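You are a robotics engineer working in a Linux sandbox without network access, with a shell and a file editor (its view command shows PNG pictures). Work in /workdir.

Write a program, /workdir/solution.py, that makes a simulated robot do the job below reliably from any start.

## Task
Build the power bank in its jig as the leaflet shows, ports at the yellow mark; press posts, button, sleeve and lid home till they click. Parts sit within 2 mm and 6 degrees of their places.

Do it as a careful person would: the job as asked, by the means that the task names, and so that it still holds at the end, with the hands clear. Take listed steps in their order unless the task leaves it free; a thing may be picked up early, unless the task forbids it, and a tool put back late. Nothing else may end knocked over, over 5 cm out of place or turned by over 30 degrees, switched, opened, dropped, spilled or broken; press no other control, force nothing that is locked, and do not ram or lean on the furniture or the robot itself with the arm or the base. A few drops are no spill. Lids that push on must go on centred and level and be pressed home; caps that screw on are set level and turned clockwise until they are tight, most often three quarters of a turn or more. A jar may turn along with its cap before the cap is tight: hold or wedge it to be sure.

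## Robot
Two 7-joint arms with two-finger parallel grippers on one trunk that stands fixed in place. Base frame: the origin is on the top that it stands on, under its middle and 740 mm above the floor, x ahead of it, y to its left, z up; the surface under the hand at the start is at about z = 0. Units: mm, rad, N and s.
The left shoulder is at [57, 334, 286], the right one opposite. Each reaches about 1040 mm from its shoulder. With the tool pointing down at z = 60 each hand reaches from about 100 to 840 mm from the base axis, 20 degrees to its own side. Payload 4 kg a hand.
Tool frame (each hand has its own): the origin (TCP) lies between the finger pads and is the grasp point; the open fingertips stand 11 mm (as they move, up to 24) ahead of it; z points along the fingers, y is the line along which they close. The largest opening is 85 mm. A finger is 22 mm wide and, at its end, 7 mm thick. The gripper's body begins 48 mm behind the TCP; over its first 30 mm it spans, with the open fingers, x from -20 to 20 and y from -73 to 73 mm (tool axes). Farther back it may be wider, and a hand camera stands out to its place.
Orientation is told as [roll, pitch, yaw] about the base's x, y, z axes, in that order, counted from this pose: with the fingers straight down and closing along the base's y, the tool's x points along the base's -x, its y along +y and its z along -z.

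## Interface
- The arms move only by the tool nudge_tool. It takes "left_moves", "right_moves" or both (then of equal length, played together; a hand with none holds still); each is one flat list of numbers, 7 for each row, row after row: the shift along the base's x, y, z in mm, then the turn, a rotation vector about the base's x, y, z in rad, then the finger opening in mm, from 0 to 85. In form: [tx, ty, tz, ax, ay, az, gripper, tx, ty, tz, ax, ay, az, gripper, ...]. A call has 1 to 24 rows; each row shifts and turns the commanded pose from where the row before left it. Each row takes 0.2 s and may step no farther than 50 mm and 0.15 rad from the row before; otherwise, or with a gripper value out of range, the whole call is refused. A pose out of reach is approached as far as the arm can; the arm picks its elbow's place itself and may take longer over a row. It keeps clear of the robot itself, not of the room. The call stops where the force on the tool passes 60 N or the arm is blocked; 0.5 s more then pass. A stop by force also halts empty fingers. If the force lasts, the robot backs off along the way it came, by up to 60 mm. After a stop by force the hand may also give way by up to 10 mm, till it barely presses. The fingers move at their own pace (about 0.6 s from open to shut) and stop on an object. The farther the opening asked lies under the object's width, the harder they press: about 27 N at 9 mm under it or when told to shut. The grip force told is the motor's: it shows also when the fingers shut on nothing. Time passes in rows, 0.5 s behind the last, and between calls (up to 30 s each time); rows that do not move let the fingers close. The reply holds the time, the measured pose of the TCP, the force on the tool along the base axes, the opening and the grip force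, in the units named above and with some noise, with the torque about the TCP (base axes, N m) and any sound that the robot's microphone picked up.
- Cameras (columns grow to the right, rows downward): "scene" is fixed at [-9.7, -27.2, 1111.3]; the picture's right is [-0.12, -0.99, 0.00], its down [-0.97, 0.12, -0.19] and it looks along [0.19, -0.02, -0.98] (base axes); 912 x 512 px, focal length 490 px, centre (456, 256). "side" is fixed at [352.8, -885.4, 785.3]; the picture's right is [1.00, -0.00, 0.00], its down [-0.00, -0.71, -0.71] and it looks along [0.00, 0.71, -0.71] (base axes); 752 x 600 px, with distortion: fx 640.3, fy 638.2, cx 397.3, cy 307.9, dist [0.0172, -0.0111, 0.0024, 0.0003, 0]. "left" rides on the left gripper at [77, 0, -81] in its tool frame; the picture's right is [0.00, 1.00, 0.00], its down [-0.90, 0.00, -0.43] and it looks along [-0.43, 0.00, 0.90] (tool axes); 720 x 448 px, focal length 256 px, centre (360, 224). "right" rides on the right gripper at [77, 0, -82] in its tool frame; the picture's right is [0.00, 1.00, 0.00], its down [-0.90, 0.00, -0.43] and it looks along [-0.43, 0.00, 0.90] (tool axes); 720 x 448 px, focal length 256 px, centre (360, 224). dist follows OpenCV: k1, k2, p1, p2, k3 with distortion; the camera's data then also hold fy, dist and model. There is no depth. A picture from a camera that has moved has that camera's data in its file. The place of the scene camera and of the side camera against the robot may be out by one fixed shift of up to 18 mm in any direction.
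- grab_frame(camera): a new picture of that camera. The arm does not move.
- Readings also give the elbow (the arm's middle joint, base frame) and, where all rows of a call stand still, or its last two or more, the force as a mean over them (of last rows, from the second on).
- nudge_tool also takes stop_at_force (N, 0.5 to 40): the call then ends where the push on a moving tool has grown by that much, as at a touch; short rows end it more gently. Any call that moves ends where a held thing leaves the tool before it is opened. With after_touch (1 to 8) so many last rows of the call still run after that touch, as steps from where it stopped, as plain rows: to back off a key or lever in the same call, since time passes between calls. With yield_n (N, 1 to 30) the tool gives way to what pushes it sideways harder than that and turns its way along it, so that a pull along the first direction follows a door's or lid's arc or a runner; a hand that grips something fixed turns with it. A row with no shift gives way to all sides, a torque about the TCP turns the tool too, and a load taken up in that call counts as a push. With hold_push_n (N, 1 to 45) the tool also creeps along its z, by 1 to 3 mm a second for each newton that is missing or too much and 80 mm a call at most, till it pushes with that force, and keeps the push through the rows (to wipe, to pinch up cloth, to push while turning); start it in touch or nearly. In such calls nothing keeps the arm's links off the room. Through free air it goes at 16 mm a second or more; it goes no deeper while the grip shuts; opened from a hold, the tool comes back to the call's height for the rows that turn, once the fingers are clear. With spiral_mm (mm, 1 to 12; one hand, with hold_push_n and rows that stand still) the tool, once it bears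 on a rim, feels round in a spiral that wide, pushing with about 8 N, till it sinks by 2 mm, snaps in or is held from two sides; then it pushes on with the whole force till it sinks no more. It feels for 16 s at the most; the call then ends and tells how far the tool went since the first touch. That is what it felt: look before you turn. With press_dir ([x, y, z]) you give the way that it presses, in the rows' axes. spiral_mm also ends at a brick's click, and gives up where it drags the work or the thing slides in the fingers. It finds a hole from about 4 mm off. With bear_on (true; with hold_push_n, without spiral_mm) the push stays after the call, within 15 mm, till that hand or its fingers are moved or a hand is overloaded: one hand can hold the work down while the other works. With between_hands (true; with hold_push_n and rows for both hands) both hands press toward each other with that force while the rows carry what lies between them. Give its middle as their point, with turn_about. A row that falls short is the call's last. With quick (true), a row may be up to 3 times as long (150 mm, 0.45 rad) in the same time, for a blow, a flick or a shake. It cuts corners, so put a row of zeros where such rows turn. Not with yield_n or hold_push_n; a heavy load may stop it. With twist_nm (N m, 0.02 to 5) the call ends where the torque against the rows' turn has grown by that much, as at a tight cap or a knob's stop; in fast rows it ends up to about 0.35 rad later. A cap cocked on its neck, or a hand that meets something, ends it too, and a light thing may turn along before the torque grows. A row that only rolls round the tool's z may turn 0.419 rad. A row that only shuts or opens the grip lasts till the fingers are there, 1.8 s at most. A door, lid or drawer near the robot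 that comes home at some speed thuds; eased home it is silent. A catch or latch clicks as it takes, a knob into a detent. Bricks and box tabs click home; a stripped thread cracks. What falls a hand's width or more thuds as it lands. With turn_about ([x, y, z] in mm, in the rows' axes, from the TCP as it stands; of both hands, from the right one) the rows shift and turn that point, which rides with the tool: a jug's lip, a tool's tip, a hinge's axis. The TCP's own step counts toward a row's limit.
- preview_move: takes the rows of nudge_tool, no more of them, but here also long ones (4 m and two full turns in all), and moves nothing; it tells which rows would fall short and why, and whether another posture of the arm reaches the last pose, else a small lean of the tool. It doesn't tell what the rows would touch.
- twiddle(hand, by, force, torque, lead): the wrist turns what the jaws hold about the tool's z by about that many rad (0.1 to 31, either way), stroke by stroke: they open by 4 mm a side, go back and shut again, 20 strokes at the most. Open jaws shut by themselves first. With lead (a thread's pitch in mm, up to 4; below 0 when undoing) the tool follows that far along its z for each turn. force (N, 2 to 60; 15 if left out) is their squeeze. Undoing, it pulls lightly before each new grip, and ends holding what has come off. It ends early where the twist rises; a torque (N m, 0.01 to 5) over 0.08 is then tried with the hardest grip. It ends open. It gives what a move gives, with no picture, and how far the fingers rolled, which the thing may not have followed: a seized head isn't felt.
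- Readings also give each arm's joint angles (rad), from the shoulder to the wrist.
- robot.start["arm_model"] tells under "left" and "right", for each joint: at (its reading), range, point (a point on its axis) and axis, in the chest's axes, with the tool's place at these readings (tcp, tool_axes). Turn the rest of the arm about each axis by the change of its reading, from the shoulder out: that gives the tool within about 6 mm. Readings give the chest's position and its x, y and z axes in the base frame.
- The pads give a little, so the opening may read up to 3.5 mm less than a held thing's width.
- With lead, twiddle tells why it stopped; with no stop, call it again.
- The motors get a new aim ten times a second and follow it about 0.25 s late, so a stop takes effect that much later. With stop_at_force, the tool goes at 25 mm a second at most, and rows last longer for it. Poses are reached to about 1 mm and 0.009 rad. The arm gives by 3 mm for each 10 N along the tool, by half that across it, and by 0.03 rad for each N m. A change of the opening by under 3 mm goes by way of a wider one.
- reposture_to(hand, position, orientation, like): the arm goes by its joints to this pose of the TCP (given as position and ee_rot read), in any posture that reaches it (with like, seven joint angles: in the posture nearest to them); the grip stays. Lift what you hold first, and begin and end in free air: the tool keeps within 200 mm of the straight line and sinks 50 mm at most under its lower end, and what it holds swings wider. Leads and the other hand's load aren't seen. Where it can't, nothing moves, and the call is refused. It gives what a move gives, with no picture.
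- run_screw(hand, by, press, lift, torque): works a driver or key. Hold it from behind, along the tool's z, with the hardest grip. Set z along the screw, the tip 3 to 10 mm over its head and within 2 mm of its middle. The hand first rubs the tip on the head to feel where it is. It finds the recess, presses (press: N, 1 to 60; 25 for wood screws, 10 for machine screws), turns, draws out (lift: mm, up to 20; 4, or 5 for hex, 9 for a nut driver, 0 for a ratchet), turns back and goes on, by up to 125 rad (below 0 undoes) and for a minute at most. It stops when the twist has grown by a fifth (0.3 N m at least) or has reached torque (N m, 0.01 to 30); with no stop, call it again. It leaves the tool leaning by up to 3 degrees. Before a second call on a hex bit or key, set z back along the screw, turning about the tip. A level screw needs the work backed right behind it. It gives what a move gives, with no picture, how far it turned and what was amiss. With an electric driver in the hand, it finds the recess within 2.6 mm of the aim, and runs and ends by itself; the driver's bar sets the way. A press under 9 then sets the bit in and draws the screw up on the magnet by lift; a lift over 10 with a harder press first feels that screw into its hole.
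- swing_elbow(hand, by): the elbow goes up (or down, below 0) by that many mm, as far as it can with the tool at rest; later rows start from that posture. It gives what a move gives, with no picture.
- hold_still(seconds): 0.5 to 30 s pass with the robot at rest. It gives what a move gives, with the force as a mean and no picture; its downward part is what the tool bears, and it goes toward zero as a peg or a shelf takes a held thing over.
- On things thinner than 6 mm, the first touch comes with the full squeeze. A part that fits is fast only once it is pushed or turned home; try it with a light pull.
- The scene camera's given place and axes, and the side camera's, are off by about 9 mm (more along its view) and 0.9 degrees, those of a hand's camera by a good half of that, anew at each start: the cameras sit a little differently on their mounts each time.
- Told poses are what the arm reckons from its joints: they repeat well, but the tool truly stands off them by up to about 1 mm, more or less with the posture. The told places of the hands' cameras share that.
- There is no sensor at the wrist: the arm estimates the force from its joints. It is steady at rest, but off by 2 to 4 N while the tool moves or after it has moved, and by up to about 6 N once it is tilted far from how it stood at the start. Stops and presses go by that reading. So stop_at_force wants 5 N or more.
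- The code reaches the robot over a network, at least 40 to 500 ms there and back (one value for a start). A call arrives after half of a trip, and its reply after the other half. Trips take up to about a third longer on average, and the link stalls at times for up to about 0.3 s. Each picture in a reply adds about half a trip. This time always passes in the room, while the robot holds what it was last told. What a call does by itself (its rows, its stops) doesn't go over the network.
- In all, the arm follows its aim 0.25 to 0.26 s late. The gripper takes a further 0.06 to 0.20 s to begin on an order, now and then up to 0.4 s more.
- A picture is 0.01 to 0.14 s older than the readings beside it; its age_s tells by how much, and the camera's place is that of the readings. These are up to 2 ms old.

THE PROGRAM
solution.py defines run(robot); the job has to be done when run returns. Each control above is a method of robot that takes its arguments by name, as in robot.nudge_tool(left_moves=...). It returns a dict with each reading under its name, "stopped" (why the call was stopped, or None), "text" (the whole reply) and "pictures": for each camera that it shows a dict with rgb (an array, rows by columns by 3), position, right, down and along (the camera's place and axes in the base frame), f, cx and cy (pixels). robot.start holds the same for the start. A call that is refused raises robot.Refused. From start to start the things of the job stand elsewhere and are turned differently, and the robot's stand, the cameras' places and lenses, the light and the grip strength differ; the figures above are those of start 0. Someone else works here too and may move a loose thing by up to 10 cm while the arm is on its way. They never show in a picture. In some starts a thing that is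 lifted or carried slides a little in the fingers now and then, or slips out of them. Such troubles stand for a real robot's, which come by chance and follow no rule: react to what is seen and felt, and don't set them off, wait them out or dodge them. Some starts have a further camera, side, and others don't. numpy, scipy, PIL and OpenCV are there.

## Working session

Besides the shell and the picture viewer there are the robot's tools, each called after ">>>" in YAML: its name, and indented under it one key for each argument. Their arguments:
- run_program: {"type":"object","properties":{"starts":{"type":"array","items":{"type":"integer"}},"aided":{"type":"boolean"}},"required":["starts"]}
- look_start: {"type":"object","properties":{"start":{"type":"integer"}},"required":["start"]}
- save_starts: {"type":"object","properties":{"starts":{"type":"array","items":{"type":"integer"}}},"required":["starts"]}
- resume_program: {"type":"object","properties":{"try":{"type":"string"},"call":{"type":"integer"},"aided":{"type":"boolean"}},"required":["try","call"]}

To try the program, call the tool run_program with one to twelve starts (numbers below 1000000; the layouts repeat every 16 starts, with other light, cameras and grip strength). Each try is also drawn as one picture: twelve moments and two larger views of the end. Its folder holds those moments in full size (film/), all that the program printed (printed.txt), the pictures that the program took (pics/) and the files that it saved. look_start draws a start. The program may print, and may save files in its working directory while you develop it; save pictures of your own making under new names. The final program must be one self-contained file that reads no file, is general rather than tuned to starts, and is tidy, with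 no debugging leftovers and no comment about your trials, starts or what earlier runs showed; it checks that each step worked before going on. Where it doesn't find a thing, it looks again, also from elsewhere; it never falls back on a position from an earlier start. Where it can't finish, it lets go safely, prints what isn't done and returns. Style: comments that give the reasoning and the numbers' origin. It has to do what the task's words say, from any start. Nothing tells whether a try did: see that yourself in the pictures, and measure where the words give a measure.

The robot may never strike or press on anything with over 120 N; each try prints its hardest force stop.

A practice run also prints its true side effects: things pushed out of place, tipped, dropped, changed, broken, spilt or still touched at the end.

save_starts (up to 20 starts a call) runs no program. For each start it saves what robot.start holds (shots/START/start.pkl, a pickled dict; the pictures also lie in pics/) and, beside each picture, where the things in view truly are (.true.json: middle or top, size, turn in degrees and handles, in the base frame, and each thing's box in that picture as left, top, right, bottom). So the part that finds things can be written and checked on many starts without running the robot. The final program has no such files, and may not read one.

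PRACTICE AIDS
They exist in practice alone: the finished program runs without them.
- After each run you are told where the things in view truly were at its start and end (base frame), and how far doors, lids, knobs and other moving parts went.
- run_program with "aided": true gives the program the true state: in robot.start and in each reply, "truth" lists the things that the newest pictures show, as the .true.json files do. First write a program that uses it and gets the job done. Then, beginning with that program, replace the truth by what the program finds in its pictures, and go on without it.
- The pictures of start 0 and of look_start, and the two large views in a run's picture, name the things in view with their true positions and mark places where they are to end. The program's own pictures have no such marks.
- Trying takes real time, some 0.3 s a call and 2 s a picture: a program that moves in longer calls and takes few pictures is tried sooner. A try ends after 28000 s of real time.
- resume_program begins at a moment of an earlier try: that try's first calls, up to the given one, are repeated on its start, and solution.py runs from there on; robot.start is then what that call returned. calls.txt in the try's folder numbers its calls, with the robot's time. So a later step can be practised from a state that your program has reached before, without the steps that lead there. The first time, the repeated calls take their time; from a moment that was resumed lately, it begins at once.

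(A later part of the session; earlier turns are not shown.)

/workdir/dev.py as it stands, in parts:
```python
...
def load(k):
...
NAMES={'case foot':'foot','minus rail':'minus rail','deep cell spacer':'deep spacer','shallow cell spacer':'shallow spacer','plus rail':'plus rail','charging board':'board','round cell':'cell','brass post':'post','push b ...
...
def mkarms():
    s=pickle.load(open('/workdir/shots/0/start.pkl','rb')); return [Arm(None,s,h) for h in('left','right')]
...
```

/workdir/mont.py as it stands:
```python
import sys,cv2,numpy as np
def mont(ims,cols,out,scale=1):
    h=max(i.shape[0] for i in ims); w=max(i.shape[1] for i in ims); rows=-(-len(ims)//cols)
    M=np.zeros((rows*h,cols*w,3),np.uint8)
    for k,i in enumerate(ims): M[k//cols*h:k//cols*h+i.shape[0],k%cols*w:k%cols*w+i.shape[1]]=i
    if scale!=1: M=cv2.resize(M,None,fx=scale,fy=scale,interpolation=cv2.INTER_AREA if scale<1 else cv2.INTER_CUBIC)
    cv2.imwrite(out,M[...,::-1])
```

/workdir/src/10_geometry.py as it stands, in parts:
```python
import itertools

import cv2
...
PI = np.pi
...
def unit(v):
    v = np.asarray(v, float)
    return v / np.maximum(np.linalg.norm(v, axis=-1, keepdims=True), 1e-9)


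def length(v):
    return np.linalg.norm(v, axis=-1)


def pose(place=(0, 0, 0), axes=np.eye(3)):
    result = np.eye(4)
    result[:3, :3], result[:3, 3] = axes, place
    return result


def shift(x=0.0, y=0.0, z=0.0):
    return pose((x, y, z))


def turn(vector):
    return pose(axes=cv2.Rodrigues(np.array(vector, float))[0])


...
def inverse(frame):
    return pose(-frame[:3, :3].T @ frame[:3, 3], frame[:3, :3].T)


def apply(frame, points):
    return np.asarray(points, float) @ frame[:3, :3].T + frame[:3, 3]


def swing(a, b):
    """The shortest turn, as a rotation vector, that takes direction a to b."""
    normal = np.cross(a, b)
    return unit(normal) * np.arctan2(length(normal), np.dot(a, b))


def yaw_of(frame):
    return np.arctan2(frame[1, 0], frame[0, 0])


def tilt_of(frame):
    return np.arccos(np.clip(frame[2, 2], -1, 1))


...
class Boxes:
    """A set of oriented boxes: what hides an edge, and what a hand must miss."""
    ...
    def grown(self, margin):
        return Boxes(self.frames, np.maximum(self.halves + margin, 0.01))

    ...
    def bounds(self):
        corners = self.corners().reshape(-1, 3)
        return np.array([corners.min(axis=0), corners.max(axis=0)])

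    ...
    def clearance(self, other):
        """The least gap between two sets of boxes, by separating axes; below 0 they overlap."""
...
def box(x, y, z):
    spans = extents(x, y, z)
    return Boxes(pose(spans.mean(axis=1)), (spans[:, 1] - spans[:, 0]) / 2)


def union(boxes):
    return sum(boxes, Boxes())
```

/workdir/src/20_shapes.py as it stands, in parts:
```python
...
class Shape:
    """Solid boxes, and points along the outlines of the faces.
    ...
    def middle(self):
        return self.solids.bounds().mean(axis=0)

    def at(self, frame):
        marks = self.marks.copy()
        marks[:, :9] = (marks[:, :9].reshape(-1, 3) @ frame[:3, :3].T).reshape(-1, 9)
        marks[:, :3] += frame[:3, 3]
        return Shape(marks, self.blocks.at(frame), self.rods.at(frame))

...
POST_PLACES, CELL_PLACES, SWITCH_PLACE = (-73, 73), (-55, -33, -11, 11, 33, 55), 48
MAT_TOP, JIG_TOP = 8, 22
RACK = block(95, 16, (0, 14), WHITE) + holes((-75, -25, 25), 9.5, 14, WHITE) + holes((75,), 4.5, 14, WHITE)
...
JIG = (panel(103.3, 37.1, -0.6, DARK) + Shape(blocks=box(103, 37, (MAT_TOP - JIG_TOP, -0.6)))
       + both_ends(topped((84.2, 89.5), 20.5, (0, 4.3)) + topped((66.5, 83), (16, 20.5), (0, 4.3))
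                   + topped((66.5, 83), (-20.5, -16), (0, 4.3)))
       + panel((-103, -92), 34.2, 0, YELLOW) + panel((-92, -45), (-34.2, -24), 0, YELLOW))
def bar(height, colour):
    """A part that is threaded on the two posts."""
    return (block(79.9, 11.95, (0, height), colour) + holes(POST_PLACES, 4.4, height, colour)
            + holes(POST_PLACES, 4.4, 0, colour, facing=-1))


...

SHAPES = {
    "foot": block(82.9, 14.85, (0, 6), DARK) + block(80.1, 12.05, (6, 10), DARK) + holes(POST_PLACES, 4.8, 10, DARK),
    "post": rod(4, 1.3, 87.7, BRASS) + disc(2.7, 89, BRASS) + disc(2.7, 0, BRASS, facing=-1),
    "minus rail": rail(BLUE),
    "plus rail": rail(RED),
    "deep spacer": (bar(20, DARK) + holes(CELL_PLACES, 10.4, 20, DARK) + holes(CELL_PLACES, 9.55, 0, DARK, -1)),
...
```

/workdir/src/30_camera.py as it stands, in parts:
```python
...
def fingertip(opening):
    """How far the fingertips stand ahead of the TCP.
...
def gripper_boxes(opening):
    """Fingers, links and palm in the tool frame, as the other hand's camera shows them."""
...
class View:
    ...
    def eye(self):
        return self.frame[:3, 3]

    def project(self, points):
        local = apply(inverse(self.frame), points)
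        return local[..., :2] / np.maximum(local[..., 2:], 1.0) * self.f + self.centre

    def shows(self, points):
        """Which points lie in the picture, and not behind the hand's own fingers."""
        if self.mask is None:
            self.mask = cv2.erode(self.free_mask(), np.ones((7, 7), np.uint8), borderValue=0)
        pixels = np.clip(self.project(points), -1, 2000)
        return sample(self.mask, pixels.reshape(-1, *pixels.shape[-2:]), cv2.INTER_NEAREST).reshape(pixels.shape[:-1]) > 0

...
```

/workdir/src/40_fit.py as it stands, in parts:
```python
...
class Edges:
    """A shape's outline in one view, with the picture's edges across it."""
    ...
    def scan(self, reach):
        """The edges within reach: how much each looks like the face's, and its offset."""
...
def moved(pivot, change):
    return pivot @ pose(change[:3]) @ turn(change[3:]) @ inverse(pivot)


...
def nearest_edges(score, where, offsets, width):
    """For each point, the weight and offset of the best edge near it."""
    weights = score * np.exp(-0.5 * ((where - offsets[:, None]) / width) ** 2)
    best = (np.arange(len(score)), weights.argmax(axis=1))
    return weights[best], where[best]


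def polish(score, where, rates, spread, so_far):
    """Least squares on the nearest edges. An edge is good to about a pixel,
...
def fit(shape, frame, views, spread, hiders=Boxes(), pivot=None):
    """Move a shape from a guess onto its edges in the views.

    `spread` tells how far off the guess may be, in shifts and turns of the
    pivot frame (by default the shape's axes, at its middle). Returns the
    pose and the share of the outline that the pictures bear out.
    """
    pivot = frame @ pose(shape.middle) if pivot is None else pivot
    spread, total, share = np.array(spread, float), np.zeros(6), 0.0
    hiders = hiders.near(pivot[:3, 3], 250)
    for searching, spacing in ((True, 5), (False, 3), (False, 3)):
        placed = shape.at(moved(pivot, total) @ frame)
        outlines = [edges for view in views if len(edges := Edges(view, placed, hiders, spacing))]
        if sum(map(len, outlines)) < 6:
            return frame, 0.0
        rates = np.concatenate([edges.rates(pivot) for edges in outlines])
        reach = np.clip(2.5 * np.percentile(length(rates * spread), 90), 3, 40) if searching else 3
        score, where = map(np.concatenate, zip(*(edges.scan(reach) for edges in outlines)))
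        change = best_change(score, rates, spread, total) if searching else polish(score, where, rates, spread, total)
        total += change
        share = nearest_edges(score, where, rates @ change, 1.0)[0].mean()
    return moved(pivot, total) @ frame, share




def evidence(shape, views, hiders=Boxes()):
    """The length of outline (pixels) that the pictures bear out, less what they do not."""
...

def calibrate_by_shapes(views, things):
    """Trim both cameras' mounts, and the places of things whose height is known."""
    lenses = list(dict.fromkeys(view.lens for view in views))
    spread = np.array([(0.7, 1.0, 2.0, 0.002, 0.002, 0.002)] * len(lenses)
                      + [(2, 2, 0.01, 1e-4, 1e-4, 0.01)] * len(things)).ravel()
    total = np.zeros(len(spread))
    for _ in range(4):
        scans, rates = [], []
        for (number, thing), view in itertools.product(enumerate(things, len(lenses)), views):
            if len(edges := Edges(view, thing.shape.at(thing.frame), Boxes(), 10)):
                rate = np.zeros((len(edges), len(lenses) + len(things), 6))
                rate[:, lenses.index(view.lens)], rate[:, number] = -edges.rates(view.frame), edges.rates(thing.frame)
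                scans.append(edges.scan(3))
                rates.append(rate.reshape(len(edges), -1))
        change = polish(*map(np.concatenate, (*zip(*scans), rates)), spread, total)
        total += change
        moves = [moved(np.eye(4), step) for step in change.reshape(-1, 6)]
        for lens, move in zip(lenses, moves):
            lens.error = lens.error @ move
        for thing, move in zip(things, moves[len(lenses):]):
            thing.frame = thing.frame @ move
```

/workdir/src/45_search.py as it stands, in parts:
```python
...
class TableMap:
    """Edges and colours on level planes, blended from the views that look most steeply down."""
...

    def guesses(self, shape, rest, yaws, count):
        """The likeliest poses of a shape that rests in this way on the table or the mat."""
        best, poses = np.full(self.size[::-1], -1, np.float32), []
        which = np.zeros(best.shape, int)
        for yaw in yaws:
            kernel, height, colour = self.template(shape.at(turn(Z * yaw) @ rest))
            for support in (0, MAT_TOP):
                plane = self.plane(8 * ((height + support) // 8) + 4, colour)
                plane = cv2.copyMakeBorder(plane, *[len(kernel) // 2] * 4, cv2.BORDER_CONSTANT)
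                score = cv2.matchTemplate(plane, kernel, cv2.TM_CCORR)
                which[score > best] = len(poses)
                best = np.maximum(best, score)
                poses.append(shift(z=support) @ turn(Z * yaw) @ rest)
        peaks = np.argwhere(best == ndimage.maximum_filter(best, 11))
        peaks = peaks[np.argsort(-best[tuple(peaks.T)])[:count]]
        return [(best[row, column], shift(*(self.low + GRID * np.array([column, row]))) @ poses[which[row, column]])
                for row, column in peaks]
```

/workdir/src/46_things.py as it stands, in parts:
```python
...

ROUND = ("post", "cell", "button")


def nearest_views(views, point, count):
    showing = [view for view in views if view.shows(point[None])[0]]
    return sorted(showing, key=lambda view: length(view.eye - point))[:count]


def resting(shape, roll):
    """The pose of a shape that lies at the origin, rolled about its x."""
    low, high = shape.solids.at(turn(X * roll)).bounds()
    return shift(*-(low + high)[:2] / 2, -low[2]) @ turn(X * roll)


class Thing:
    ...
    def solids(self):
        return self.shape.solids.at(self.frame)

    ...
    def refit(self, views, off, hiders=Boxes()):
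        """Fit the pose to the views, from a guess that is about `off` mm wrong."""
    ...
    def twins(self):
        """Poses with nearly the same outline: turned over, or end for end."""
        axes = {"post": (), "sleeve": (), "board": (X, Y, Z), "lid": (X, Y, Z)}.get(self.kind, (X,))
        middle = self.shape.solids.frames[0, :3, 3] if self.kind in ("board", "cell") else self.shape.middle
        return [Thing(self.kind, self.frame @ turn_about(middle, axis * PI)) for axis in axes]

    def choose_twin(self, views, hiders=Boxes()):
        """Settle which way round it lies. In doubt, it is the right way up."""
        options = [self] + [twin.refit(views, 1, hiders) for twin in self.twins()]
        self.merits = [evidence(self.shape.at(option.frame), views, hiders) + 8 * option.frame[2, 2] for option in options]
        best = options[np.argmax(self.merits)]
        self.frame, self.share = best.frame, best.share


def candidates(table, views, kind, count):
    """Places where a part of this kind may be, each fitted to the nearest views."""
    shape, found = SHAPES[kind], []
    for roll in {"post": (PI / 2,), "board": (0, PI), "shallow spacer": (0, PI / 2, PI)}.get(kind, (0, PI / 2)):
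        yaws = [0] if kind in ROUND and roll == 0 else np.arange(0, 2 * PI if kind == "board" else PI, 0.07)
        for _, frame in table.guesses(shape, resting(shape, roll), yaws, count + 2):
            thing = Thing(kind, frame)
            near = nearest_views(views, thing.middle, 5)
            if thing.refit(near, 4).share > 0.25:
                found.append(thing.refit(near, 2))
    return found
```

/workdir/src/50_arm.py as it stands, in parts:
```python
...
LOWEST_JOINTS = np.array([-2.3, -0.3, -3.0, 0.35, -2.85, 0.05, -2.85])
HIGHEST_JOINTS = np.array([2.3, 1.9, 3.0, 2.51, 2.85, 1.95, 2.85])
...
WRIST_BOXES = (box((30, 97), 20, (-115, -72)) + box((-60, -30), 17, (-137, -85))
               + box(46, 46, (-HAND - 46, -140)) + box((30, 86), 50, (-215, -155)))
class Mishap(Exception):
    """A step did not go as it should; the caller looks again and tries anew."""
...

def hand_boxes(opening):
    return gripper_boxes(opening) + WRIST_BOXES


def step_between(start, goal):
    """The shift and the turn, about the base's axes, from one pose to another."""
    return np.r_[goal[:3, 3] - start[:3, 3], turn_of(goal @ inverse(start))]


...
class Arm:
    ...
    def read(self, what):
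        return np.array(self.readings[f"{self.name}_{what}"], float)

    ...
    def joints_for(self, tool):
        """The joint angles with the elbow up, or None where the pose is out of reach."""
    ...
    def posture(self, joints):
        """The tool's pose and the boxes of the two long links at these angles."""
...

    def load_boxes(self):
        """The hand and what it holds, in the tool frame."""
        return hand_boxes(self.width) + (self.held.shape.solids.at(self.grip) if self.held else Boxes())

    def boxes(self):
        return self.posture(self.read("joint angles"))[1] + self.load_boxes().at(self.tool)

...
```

```bash
cd /workdir && python - <<'E'
s=open('src/40_fit.py').read()
s=s[:s.index('def calibrate_by_shapes')]+'''def calibrate_by_shapes(views, things):
    """Trim a camera's mount on level things of known height, and their places with it."""
    spread = np.array([(0.7, 1.0, 2.0, 0.002, 0.002, 0.002)] + [(2, 2, 0.01, 1e-4, 1e-4, 0.01)] * len(things)).ravel()
    total = np.zeros(len(spread))
    for _ in range(4):
        scans, rates = [], []
        for (number, thing), view in itertools.product(enumerate(things, 1), views):
            if len(edges := Edges(view, thing.shape.at(thing.frame), Boxes(), 10)):
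                rate = np.zeros((len(edges), 1 + len(things), 6))
                rate[:, 0], rate[:, number] = -edges.rates(view.frame), edges.rates(thing.frame)
                scans.append(edges.scan(3))
                rates.append(rate.reshape(len(edges), -1))
        change = polish(*map(np.concatenate, (*zip(*scans), rates)), spread, total)
        total += change
        mount, *others = (moved(np.eye(4), step) for step in change.reshape(-1, 6))
        views[0].lens.error = views[0].lens.error @ mount
        for thing, move in zip(things, others):
            thing.frame = thing.frame @ move
'''
s=s.replace('''        share = nearest_edges(score, where, rates @ change, 1.0)[0].mean()
''','''        # Each axis needs its own support, or any long edge would pass for a bar.
        telling = unit(rates[:, :3]) ** 2 + 1e-3
        share = np.cbrt(np.prod(nearest_edges(score, where, rates @ change, 1.0)[0] @ telling / telling.sum(axis=0)))
''')
open('src/40_fit.py','w').write(s)
s=open('src/30_camera.py').read()
s=s.replace('''    def project(self, points):''','''    def in_hand(self):
        """The same picture with the tool frame as its world: held things stand still in it."""
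        view = copy.copy(self)
        view.told, view.tool = inverse(self.tool) @ self.told, np.eye(4)
        return view

    def project(self, points):''')
open('src/30_camera.py','w').write(s)
s=open('src/10_geometry.py').read()
s=s.replace("import itertools\n","import copy\nimport itertools\nfrom collections import Counter, namedtuple\nfrom functools import lru_cache\n")
open('src/10_geometry.py','w').write(s)
s=open('src/20_shapes.py').read()
s=s.replace('''SHAPES = {
''','''SHAPES = {
    "jig": JIG,
    "rack": RACK,
''')
s+='''
# The leaflet's steps. `x` is the part's place along the bank; `entry` and `seat`
# are the heights of its underside over the jig's floor where it first meets
# what is built, and where it is home.
Step = namedtuple("Step", "kind x entry seat")
STEPS = [Step("foot", 0, 5, 0),
         *(Step("post", x, 10, 3) for x in POST_PLACES),
         Step("minus rail", 0, 92, 10),
         Step("deep spacer", 0, 92, 14),
         *(Step("cell", x, 34, 14) for x in CELL_PLACES),
         Step("shallow spacer", 0, 92, 70),
         Step("plus rail", 0, 92, 82),
         Step("board", 0, 92, 86),
         Step("button", SWITCH_PLACE, 95, 91),
         Step("sleeve", 0, 92, 6),
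         Step("lid", 0, 101, 89.5)]
'''
open('src/20_shapes.py','w').write(s)
s=open('src/45_search.py').read()
s=s.replace("for support in (0, MAT_TOP):","for support in supports:").replace("def guesses(self, shape, rest, yaws, count):","def guesses(self, shape, rest, yaws, count, supports=(0, MAT_TOP)):").replace("rests in this way on the table or the mat.","rests in this way at one of these heights.")
open('src/45_search.py','w').write(s)
s=open('src/46_things.py').read()
s=s.replace('''    showing = [view for view in views if view.shows(point[None])[0]]
    return sorted(showing, key=lambda view: length(view.eye - point))[:count]
''','''    """The closest views of a point, all of one hand: the arms disagree by up to 2 mm."""
    showing = sorted((view for view in views if view.shows(point[None])[0]), key=lambda view: length(view.eye - point))
    return [view for view in showing if view.lens is showing[0].lens][:count]
''')
s=s[:s.index('def candidates')]+'''def candidates(table, views, kind, roll, count):
    """Places where a thing may lie that is rolled so far, each fitted to the nearest views."""
    shape, found = SHAPES[kind], []
    round_trip = 0.01 if kind in ROUND and roll != PI / 2 else 2 * PI if kind in ONE_WAY else PI
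    for _, frame in table.guesses(shape, resting(shape, roll), np.arange(0, round_trip, 0.07), count):
        thing = Thing(kind, frame)
        near = nearest_views(views, thing.middle, 5)
        if len(near) > 1 and thing.refit(near, 4).share > 0.2 and thing.refit(near, 2).solids.bounds()[0, 2] > -5:
            found.append(thing)
    return found
'''
s=s.replace('''ROUND = ("post", "cell", "button")
''','''ROUND = ("post", "cell", "button")
ONE_WAY = ("jig", "board", "lid")  # their two ends differ
''').replace('''axes = {"post": (), "sleeve": (), "board": (X, Y, Z), "lid": (X, Y, Z)}.get(self.kind, (X,))''','''axes = () if self.kind in ("post", "sleeve") else (X, Y, Z) if self.kind in ONE_WAY else (X,)''')
open('src/46_things.py','w').write(s)
E
cat > src/47_bench.py <<'E'


# ---------------------------------------------------------------------------
# What is where
# ---------------------------------------------------------------------------

TABLE_AREA = np.array([(-60, -680), (740, 580)])  # as far as the hands reach on the table
SURE, LIKELY = 0.55, 0.33  # shares of the outline; true fits give 0.5 to 0.9, less if partly hidden
# The trunk's foot, bracket and mast, and the feet of the two arms.
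OWN_BODY = (box(52, 52, (0, 100)) + box((-110, 78), 32, (90, 190)) + box((-160, -70), 30, (0, 1100))
            + box((12, 108), (282, 378), (0, 240)) + box((12, 108), (-378, -282), (0, 240)))
# In the jig's frame: the mat with its six rests, and the leaflet's stand with the wall behind it.
MAT = box(380, (-125, 145), (-JIG_TOP, MAT_TOP - JIG_TOP)) + union(
    box(3.5, 16, (0, 7)).at(shift(x + end, y, MAT_TOP - JIG_TOP))
    for x, y in ((-222, -23), (222, -23), (222, -89)) for end in (-52, 52))
BACKDROP = (box(215, (0, 60), (0, 320)).at(shift(0, 163, -JIG_TOP) @ turn(-X * 0.54))
            + box(900, (395, 500), (0, 1200)))
RACK_PLACES = [shift(x, 10, MAT_TOP - JIG_TOP) @ turn(Z * PI / 2) for x in (-352, 352)]
LEVEL = np.array([1, 1, 0.01, 1e-4, 1e-4, 0.01])  # the freedom of a level thing of known height


class Bench:
    def __init__(self):
        self.jig, self.racks = None, []
        self.loose = []  # things that lie about
        self.built = Shape()  # in the frame of the stack
        self.stack = np.eye(4)

    def standing(self, but=None):
        """Everything whose pose is known, as shapes in the base frame."""
        things = [thing for thing in [self.jig] + self.racks + self.loose if thing not in (None, but)]
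        return [(thing.shape, thing.frame) for thing in things] + [(self.built, self.stack)]

    def hiders(self, but=None):
        return union(shape.hiders.at(frame) for shape, frame in self.standing(but))

    def ground(self):
        return box(2000, 2000, (-100, 0)) + (MAT.at(self.jig.frame) if self.jig else Boxes())

    def obstacles(self, but=None):
        things = union(shape.solids.at(frame) for shape, frame in self.standing(but))
        return things + (OWN_BODY + (BACKDROP.at(self.jig.frame) if self.jig else Boxes())).grown(6)

    def find_jig(self, table, views):
        """Find the jig and the racks, and trim each camera on them."""
        found = [jig for jig in candidates(table, views, "jig", 0, 3) if jig.share > LIKELY]
        if not found:
            return
        best = max(found, key=lambda jig: jig.share).frame
        ways = [shift(*best[:2, 3], JIG_TOP) @ turn(Z * (yaw_of(best) + half)) for half in (0, PI)]
        near = nearest_views(views, best[:3, 3], 8)
        self.jig = Thing("jig", max(ways, key=lambda frame: evidence(JIG.at(frame), near)))
        self.racks = [Thing("rack", self.jig.frame @ place) for place in RACK_PLACES]
        for lens in dict.fromkeys(view.lens for view in views):
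            own = [view for view in views if view.lens is lens]
            for thing in [self.jig] + self.racks:
                thing.frame, _ = fit(thing.shape, thing.frame, nearest_views(own, thing.middle, 8), 3 * LEVEL)
            calibrate_by_shapes(own, [self.jig] + self.racks)
        self.stack = self.jig.frame

    def in_racks(self, views, kind):
        """Rods that may stand in the racks' holes; from above they are too small to search for."""
        places = {"post": (75,), "cell": (-75, -25, 25)}.get(kind, ())
        things = [Thing(kind, rack.frame @ shift(x)) for rack in self.racks for x in places]
        return [thing.refit(nearest_views(views, thing.middle, 5), 2, self.hiders()) for thing in things]

    def find_parts(self, table, views, wanted):
        """Add the wanted parts to the loose things, the surest first. Returns what is still missing."""
        wanted, found = Counter(wanted), []
        for roll, needed in ((0, SURE), (PI / 2, SURE), (PI, LIKELY)):
            for kind, count in wanted.items():
                if roll == 0:
                    found += [(thing, False) for thing in self.in_racks(views, kind)]
                found += [(thing, True) for thing in candidates(table, views, kind, roll, count + 4)]
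            for thing, in_the_open in sorted(found, key=lambda entry: -entry[0].share):
                taken = self.hiders() if in_the_open else union(other.solids for other in self.loose)
                if thing.share > needed and wanted[thing.kind] and thing.solids.clearance(taken) > -3:
                    thing.choose_twin(nearest_views(views, thing.middle, 6), self.hiders())
                    self.loose.append(thing)
                    wanted -= Counter([thing.kind])
        return wanted
E
cat > t9.py <<'E'
from dev import *
for k in map(int,sys.argv[1:]):
    V,T,J=load(k); t0=time.time(); M=TableMap(V,*TABLE_AREA); B=Bench(); B.find_jig(M,V); t1=time.time(); miss=B.find_parts(M,V,[s.kind for s in STEPS])
    out=[]
    for t in B.loose:
        tr=sorted([x for x in T if NAMES[x['name']]==t.kind],key=lambda x:length(t.middle-x['centre'])); s='%s %d'%(t.kind[:4],t.share*100)
        m=np.sort(t.merits)
        if len(m)>1 and m[-1]-m[-2]<40: s+='(m%d/%d)'%(m[-1]-m[-2],m[-1])
        if tr:
            x=tr[0]; d=length(t.middle-x['centre']); dt=np.degrees(tilt_of(t.frame))-x['tilt']; per=360 if t.kind in('board','lid') else 180; dy=(np.degrees(yaw_of(t.frame))-x['yaw']+per/2)%per-per/2
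            if d>2.8 or abs(dt)>3 or (t.kind not in ROUND and abs(dy)>2): s+=' !!d%.1f t%d y%d m%s'%(d,dt,dy,m.astype(int))
        elif t.kind=='lid': s+='@(%d,%d,%d t%d)'%(*t.middle,np.degrees(tilt_of(t.frame)))
        if t.share<.55 or '(' in s or '!' in s: out.append(s)
    print(k,'%.0f+%.0fs'%(t1-t0,time.time()-t1),(inverse(J)@B.jig.frame)[:2,3].round(1),round(yaw_of(B.jig.frame),3),dict(miss),', '.join(out),flush=True)
    pickle.dump([(t.kind,t.frame) for t in B.loose],open(f'/tmp/things{k}.pkl','wb'))
    pickle.dump(B.jig.frame,open(f'/tmp/jig{k}.pkl','wb'))
E
cat > both.sh <<'E'
export OMP_NUM_THREADS=1 OPENBLAS_NUM_THREADS=1; (python $1 0 1 2 3 4 5 6 7 >/tmp/o1 2>&1 & python $1 8 9 10 11 12 13 14 15 > /tmp/o2 2>&1; wait); cat /tmp/o1 /tmp/o2
E
sh both.sh t9.py
```

```text
0 8+64s [ -0.4 -10.6] -1.567 {} butt 75(m5/319), lid 71@(225,-528,4 t0), boar 48(m25/352) !!d2.3 t5 y0 m[267 322 326 352]
1 8+43s [-0.9 -9.5] -1.569 {} butt 74(m10/283), lid 67@(147,-156,4 t1), boar 57 !!d1.2 t3 y0 m[1174 1285 1290 1503], cell 61(m13/490) !!d3.1 t0 y0 m[477 490], cell 51, cell 50
2 8+43s [-0.8 -9.2] -1.571 {} butt 77(m8/281), lid 68@(40,-189,4 t0), deep 56(m39/2098)
3 8+45s [ 0.5 -9.6] -1.572 {} lid 83@(439,-206,12 t0), butt 79(m10/318), shal 77 !!d0.5 t4 y0 m[-670 2675], cell 53
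4 8+39s [-0.7 -9.7] -1.57 {} lid 89@(423,-221,12 t0), deep 83(m16/4650) !!d0.7 t178 y0 m[4633 4650], butt 75(m20/315)
5 8+55s [  0.1 -10. ] -1.57 {} butt 82(m8/372), deep 82 !!d0.8 t178 y0 m[4079 4287], lid 77@(301,-437,4 t2), cell 53
6 8+43s [-0.2 -9.9] -1.569 {'cell': 1} butt 88(m9/416), lid 81@(422,-222,12 t0), cell 73(m5/765), cell 67(m1/660)
7 8+42s [-0.5 -9.6] -1.571 {} butt 83(m18/362), cell 77(m20/695), cell 64(m8/544)
8 8+59s [-0.2 -9.9] -1.569 {} deep 81 !!d2.0 t135 y0 m[3637 4122], butt 56(m9/270), boar 54
9 8+58s [-0.3 -9.4] -1.569 {} lid 89@(423,-221,12 t0), butt 87(m17/333), cell 51(m17/231) !!d3.3 t4 y2 m[213 231], cell 52, boar 52
10 8+39s [-0.5 -9.2] -1.571 {} lid 87@(373,-321,12 t1), butt 83(m11/370)
11 8+42s [ -0.4 -10.7] -1.571 {} butt 84(m7/307), lid 66@(322,-171,12 t0), cell 53, cell 49
12 8+58s [ -1.2 -10.4] -1.571 {} butt 81(m18/344), cell 52, cell 52, cell 51, post 48, boar 47
13 7+39s [ 0.1 -9.7] -1.571 {} lid 91@(423,-222,13 t0), butt 86(m16/416)
14 8+43s [-0.3 -9.5] -1.572 {} butt 85(m23/419), lid 67@(95,-171,4 t1), cell 51, cell 51
15 8+57s [ -0.2 -10.8] -1.569 {} lid 82@(565,-329,4 t1), butt 79(m5/247), shal 77 !!d2.2 t9 y0 m[-854 2039], cell 61(m19/474), boar 54, cell 52
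```

```bash
cd /workdir && cat > src/55_grasps.py <<'E'
# ---------------------------------------------------------------------------
# Ways to hold a part
# ---------------------------------------------------------------------------

# `tool` and `way_in` (from where the fingers stand clear) are in the part's frame.
Grasp = namedtuple("Grasp", "tool way_in width cost")

# For a part that is the right way up: the middle, length and width of what the
# fingers close on, and how high over the underside their tips stay. The board
# is too thin to pinch off the table, so it is taken by a socket.
HANDLES = {"foot": (0, 130, 29.7, 1), "post": (0, 8, 8, 67), "minus rail": (0, 130, 24, 0.8),
           "plus rail": (0, 130, 24, 0.8), "deep spacer": (0, 130, 24, 3), "cell": (0, 18, 18, 45),
           "shallow spacer": (0, 130, 24, 2), "board": (-28, 14, 6.8, 4), "button": (0, 10, 10, 2),
           "sleeve": (0, 130, 29.8, 68), "lid": (0, 130, 30, 4.5)}
LEANS = (0, 0.25, -0.25, 0.5, -0.5, PI / 4, -PI / 4)


def resting_frame(kind, up):
    """Axes in a part: z out of the face that is uppermost, x along that face."""
    faces = [Z, -Z, unit(up * (1, 1, 0))] if kind in ROUND else [Z, -Z, Y, -Y, X, -X]
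    top = max(faces, key=up.dot)
    along = X if top[2] or not (kind in ROUND or top[0]) else Z
    return pose(axes=np.column_stack([along, np.cross(top, along), top]))


def pinch(x, low, depth, lean, width):
    """The hand with its lowest corner at height `low`, and the lowest `depth` mm of its pads around x."""
    tool = turn(Y * (PI + lean)) @ shift(z=-fingertip(width))
    pad = apply(tool, [(across, 0, fingertip(width) - back) for across in range(-11, 12, 2) for back in range(0, 24, 2)])
    bottom = pad[:, 2].min()
    return shift(x - pad[pad[:, 2] <= bottom + depth, 0].mean(), 0, low - bottom) @ tool


def wall_pinches(rest):
    """A sleeve on its flat side is too wide for the jaws: one finger goes inside, at a corner."""
    for end, wall, lean, flip in itertools.product((0, PI), (-82, 82), (0.8, 1.0), (0, PI)):
        frame = shift(z=44) @ rest @ turn(Z * end)
        tool = shift(y=wall) @ pinch(33, -10.5, 10, lean, 2) @ turn(Z * flip)
        yield Grasp(frame @ tool, frame[:3, :3] @ (-30, 0, -3), 2.1, 1 - lean)


def grasps(kind, up=Z):
    """The ways to take a part whose direction `up` points upward, the plainest first."""
    rest, shape = resting_frame(kind, up), SHAPES[kind]
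    if kind in ROUND and not rest[2, 2]:
        (_, radius, half), x = shape.rods.halves[0], shape.middle[2]
        span, width, low, top = 2 * half, 2 * radius, 1 - radius, radius
    else:
        least, most = shape.solids.at(inverse(rest)).bounds()
        (span, width, _), x, top = most - least, (most + least)[0] / 2, most[2]
        low = max(least[2] + 1, top - 20)
    if rest[2, 2] > 0:
        x, span, width, low = HANDLES[kind]
    found = list(wall_pinches(rest)) if width > 80 else []
    reach = max(span / 2 - 12, 0) // 15 * 15
    yaws = np.arange(24) * PI / 12 if kind in ROUND and rest[2, 2] else (0, PI)
    for offset, lean in itertools.product(np.arange(-reach, reach + 1, 15), () if found else LEANS):
        tool = pinch(offset, low, min(top - low, 20), lean, width)
        for yaw in yaws:
            found.append(Grasp(rest @ shift(x) @ turn(Z * yaw) @ tool, rest[:3, 2] * (low - top - 14), width,
                               abs(offset) / 20 + 4 * abs(lean)))
    return sorted(found, key=lambda grasp: grasp.cost)
E
python - <<'E'
s=open('/workdir/src/50_arm.py').read()
s=s.replace('''def hand_boxes(opening):
    return gripper_boxes(opening) + WRIST_BOXES
''','''@lru_cache
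def hand_boxes(opening):
    return gripper_boxes(opening) + WRIST_BOXES
''')
s=s.replace('''def step_between(start, goal):''','''def strain(joints):
    """A cost for postures near a joint's limit, where the arm follows less well."""
    room = np.minimum(joints - LOWEST_JOINTS, HIGHEST_JOINTS - joints)
    return 5 * np.maximum((0.2, 0.1, 0, 0.3, 0.3, 0.35, 0.3) - room, 0).sum() + 0.1 * abs(joints[6]) + 0.5 * joints[1]


def gap(moving, fixed):
    """The clearance between two sets of boxes, of which only the near ones count."""
    return moving.clearance(fixed.near(moving.frames[:, :3, 3], length(moving.halves).max() + 20))


def step_between(start, goal):''')
s=s.replace('''    def load_boxes(self):
        """The hand and what it holds, in the tool frame."""
        return hand_boxes(self.width)''','''    def limb(self, tool, opening):
        """The whole arm's boxes with the hand at this pose, which must be in reach."""
        return self.posture(self.joints_for(tool))[1] + hand_boxes(opening).at(tool)

    def reaches(self, *tools):
        return all(self.joints_for(tool) is not None for tool in tools)

    def load_boxes(self):
        """The hand and what it holds, in the tool frame."""
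        return hand_boxes(round(self.width))''')
open('/workdir/src/50_arm.py','w').write(s)
E
cat > src/60_plan.py <<'E'


# ---------------------------------------------------------------------------
# Planning: nothing moves here
# ---------------------------------------------------------------------------

CRUISE = 135  # nothing on the bench is taller than the finished bank, 125 mm

Pick = namedtuple("Pick", "cost arm thing grasp opening")
Meeting = namedtuple("Meeting", "cost giver_tool grasp")


def raised(tool, load):
    """The pose straight above at which the hand and its load pass over everything."""
    return shift(z=max(0, CRUISE - load.at(tool).bounds()[0, 2])) @ tool


def way_in(frame, grasp):
    """The hand's pose where it stands clear of a part, and where it closes on it."""
    return frame @ pose(-grasp.way_in) @ grasp.tool, frame @ grasp.tool


def cheapest(options, price):
    """The option with the least price. Each comes with a lower bound, which saves pricing most."""
    best = None
    for bound, option in sorted(options, key=lambda entry: entry[0]):
        if best and best[0] <= bound:
            break
        priced = price(bound, *option)
        if priced and (not best or priced[0] < best[0]):
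            best = priced
    return best


class Planner:
    def __init__(self, bench, arms):
        self.bench, self.arms = bench, arms

    def other(self, arm):
        return self.arms[arm is self.arms[0]]

    def route(self, arm, goal):
        """Poses to pass, the goal last, such that turning the joints evenly hits nothing."""
        load = arm.load_boxes()
        fixed = self.bench.obstacles(but=arm.held) + self.bench.ground() + self.other(arm).boxes()

        def room(joints):
            tool, links = arm.posture(joints)
            return min(gap(load.at(tool), fixed), gap(Boxes(links.frames[1:], links.halves[1:]), fixed))

        def passable(start, end):
            shares = np.linspace(0, 1, 5 + int(np.abs(end - start).max() / 0.12))[:, None]
            path = start + shares * (end - start)
            places = np.array([arm.posture(joints)[0][:3, 3] for joints in path])
            # reposture_to refuses a way that sinks by 50 mm or strays by 200.
            return (places[:, 2].min() > places[[0, -1], 2].min() - 35
                    and length(places - places[0] - shares * (places[-1] - places[0])).max() < 170
                    and all(room(joints) > margin for joints in path[1:-1]))

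        def legs(start, end, depth):
            if passable(start, end):
                return []
            halfway = arm.posture((start + end) / 2)[0]
            for detour in ((0, 0, 40), (0, 0, 110), (-70, 0, 70), (70, 0, 70), (-130, 0, 160), (0, 0, 220)) * (depth > 0):
                via = arm.joints_for(pose(detour) @ halfway)
                if via is not None and room(via) > margin + 5:
                    first = legs(start, via, depth - 1)
                    second = None if first is None else legs(via, end, depth - 1)
                    if second is not None:
                        return first + [pose(detour) @ halfway] + second
            return None

        if arm.reaches(goal):
            here, there = arm.read("joint angles"), arm.joints_for(goal)
            margin = min(12, room(here) - 3, room(there) - 3)
            for depth in (1, 2) * int(room(there) > 0):
                if (stops := legs(here, there, depth)) is not None:
                    return stops + [goal]
        raise Mishap(f"no free way for the {arm.name} hand")

    def placing(self, arm, step, grip, width):
        """The best turn for a held part in the stack, with its cost; None if this grip will not do."""
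        turns = 1 if step.kind in ONE_WAY else 24 if step.kind in ROUND else 2
        fixed, options = self.bench.obstacles(but=arm.held), []
        if grip[2, 2] > -0.65:
            return None
        for number in range(turns):
            place = shift(step.x, 0, step.seat) @ turn(Z * 2 * PI * number / turns)
            tool = self.bench.stack @ place @ inverse(grip)
            if step.kind in ROUND:  # with the jaws square to the bank, or turned by steps from there
                place = place @ turn(-Z * (yaw_of(inverse(grip) @ turn(Z * PI / 2)) % (2 * PI / turns)))
                tool = self.bench.stack @ place @ inverse(grip)
            if arm.reaches(tool, shift(z=CRUISE - JIG_TOP - step.seat) @ tool):
                askew = abs(tool[:3, 1] @ self.bench.stack[:3, 0])
                options.append((strain(arm.joints_for(tool)) + askew, (place, tool)))

        def price(cost, place, tool):
            room = min(gap(hand_boxes(round(width) + 8).at(shift(z=z) @ tool), fixed) for z in (0, 30, 60))
            return (cost + max(0, 3 - room) / 2, place) if room > 0.5 else None

        return cheapest(options, price)

    def meeting(self, giver, step, grip, width):
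        """Where one hand shows a part, so that the other can take it the right way up."""
        taker, fixed = self.other(giver), self.bench.obstacles() + box(2000, 2000, (-100, CRUISE))
        giving = hand_boxes(round(width) + 12)

        def postures(grasp):
            clear, closed = way_in(grip, grasp)
            across = unit(closed[:3, 2] - Z) * giver.side  # from the one wrist to the other
            centred = turn(swing(across, Y)) @ pose(-closed[:3, 3] / 2)
            for roll, yaw, tip, x, y, z in itertools.product(np.arange(12) * PI / 6, (0, -0.5, 0.5), (0, -0.4, 0.4),
                                                             (250, 330), (-140, 0, 140), (240,)):
                tool = pose((x, y, z)) @ turn(Z * yaw) @ turn(X * tip) @ turn(Y * roll) @ centred
                if (giver.reaches(tool, tool @ shift(z=-90))
                        and taker.reaches(tool @ closed, tool @ clear @ shift(z=-70))):
                    over_stack = max(0, 1 - length((x, y) - self.bench.stack[:2, 3]) / 200)
                    yield (strain(giver.joints_for(tool)) + strain(taker.joints_for(tool @ closed)) + over_stack,
                           (tool, closed, grasp))

        def price_posture(cost, tool, closed, grasp):
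            hands = giving.at(tool) + hand_boxes(round(grasp.width) + 14).at(tool @ closed)
            if gap(hands, fixed) > 10 and giver.limb(tool, width).clearance(taker.limb(tool @ closed, grasp.width)) > 4:
                return Meeting(cost, tool, grasp)
            return None

        def price_grasp(cost, grasp):
            placing = self.placing(taker, step, inverse(grasp.tool), grasp.width)
            found = placing and cheapest(postures(grasp), price_posture)
            return found and found._replace(cost=cost)

        options = []
        for grasp in grasps(step.kind):
            room = min(hand_boxes(round(grasp.width) + 14).at(tool).clearance(giving) for tool in way_in(grip, grasp))
            if room > 6:
                options.append((grasp.cost + max(0, 20 - room) / 4, (grasp,)))
        return cheapest(sorted(options, key=lambda entry: entry[0])[:6], price_grasp)

    def picks(self, things):
        """Every grasp of these things that an arm can reach and has room for, with its cost."""
        ground = self.bench.ground()
        for thing in things:
            fixed = self.bench.obstacles(but=thing).near(thing.middle, 450)
            for grasp, arm in itertools.product(grasps(thing.kind, thing.frame[2, :3]), self.arms):
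                clear, closed = way_in(thing.frame, grasp)
                if not arm.reaches(closed, shift(z=CRUISE) @ closed):
                    continue
                cost, options = grasp.cost + strain(arm.joints_for(closed)), []
                for spare in (14, 9, 5):  # mm by which the jaws open beyond the part's width
                    hand = hand_boxes(round(grasp.width) + spare)
                    room = gap(hand.at(closed) + hand.at(clear) + hand.at(shift(z=45) @ clear), fixed)
                    if room > 0.7 and gap(hand.at(closed), ground) > -0.7:
                        options.append(Pick(cost + 6 / min(room, 6) + 6 / spare, arm, thing, grasp, grasp.width + spare))
                        if room > 5:
                            break
                if options:
                    yield min(options, key=lambda pick: pick.cost)

    def pick(self, things, step):
        """The best grasp to go on with: one that can place the part, else one for a handover, else any."""
        picks, known = sorted(self.picks(things), key=lambda pick: pick.cost), {}

        def price(cost, pick):
            # Turning a round part about its axis changes nothing for placing it.
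            key = (pick.arm, pick.grasp.tool[2 if step.kind in ROUND else slice(3)].round(2).tobytes())
            if key not in known:
                known[key] = self.placing(pick.arm, step, inverse(pick.grasp.tool), pick.grasp.width)
            return known[key] and pick._replace(cost=cost + known[key][0])

        def price_handover(cost, pick):
            meeting = self.meeting(pick.arm, step, inverse(pick.grasp.tool), pick.grasp.width)
            return meeting and pick._replace(cost=cost + meeting.cost)

        if not picks:
            raise Mishap(f"no hand can get at the {step.kind}")
        # A grip at 45 degrees could stand a lying part up, but only by a corner of the pads.
        direct = [(pick.cost, (pick,)) for pick in picks if pick.thing.frame[2, 2] > 0.7 or step.kind == "button"]
        return (cheapest(direct, price) or cheapest([(pick.cost, (pick,)) for pick in picks[:40]], price_handover)
                or picks[0])
E
cat >> dev.py <<'E'
def bench(k):
    B=Bench(); B.jig=Thing('jig',pickle.load(open(f'/tmp/jig{k}.pkl','rb'))); B.racks=[Thing('rack',B.jig.frame@p) for p in RACK_PLACES]; B.loose=things(k); B.stack=B.jig.frame
    return B
E
cat > t10.py <<'E'
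from dev import *
for k in map(int,sys.argv[1:]):
    B=bench(k); A=mkarms(); PL=Planner(B,A); t0=time.time(); out=[]
    for t in B.loose:
        if t.frame[2,2]<-.7: t.frame=t.twins()[0].frame
    for st in STEPS:
        t1=time.time()
        try:
            p=PL.pick([t for t in B.loose if t.kind==st.kind],st); B.loose.remove(p.thing)
            d=PL.placing(p.arm,st,inverse(p.grasp.tool),p.grasp.width); s=''
            if not d:
                m=PL.meeting(p.arm,st,inverse(p.grasp.tool),p.grasp.width); s=' HO %.1f g%.1f'%(m.cost,m.grasp.cost) if m else ' NOWAY'
            if p.cost>4.2 or s or p.grasp.cost>0: out.append('%s %s c%.1f g%.1f o%d %.0fs%s'%(st.kind[:5],p.arm.name[0],p.cost,p.grasp.cost,p.opening-p.grasp.width,time.time()-t1,s))
        except Mishap as e: out.append('!!'+str(e))
        B.built+=SHAPES[st.kind].at(shift(st.x,0,st.seat))
    print(k,'%.0fs'%(time.time()-t0),' | '.join(out),flush=True)
E
sh both.sh t10.py
```

```text
0 9s foot r c3.3 g0.8 o14 0s | cell r c3.7 g0.8 o14 3s HO 1.0 g0.0 | plus  l c3.4 g0.8 o14 0s | board l c4.3 g1.0 o14 0s | lid r c3.5 g1.0 o14 0s
1 11s cell l c4.5 g1.8 o14 6s HO 0.7 g0.0 | board r c3.5 g1.0 o14 0s
2 6s deep  l c4.8 g2.2 o14 0s HO 0.8 g0.8 | cell r c3.3 g1.0 o14 0s | cell l c3.9 g1.0 o14 0s
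3 6s board r c4.0 g1.0 o14 0s | !!no hand can get at the sleeve
4 6s deep  r c3.9 g1.5 o14 0s
5 7s cell l c3.5 g1.0 o14 0s | cell l c5.5 g2.8 o14 1s HO 0.6 g0.0 | lid r c3.4 g1.0 o14 0s
6 10s cell l c3.8 g0.8 o14 5s HO 1.0 g0.0 | cell l c6.3 g1.8 o14 1s HO 1.6 g0.0 | !!no hand can get at the cell
7 8s cell r c3.3 g1.0 o14 0s | cell l c3.5 g0.8 o14 3s HO 1.0 g0.0 | cell l c5.1 g2.0 o14 1s NOWAY | board l c4.6 g2.0 o14 0s
8 9s deep  r c4.5 g1.5 o5 0s | cell l c3.5 g1.0 o14 0s | !!no hand can get at the board | butto r c5.2 g2.0 o9 0s
9 12s cell r c5.4 g2.8 o14 6s HO 0.6 g0.0
10 8s shall l c3.7 g1.5 o14 0s | butto r c3.2 g1.0 o14 1s
11 7s cell l c3.6 g1.0 o14 0s
12 7s cell l c3.3 g1.0 o14 0s
13 5s cell r c3.1 g1.0 o14 0s
14 6s foot r c4.6 g1.8 o14 0s | cell l c3.3 g1.0 o14 0s | cell r c3.4 g1.0 o14 0s
15 13s cell r c3.3 g1.0 o14 0s | cell l c3.4 g1.0 o14 0s | cell l c5.0 g0.8 o14 9s HO 1.0 g0.0 | !!no hand can get at the shallow spacer
```

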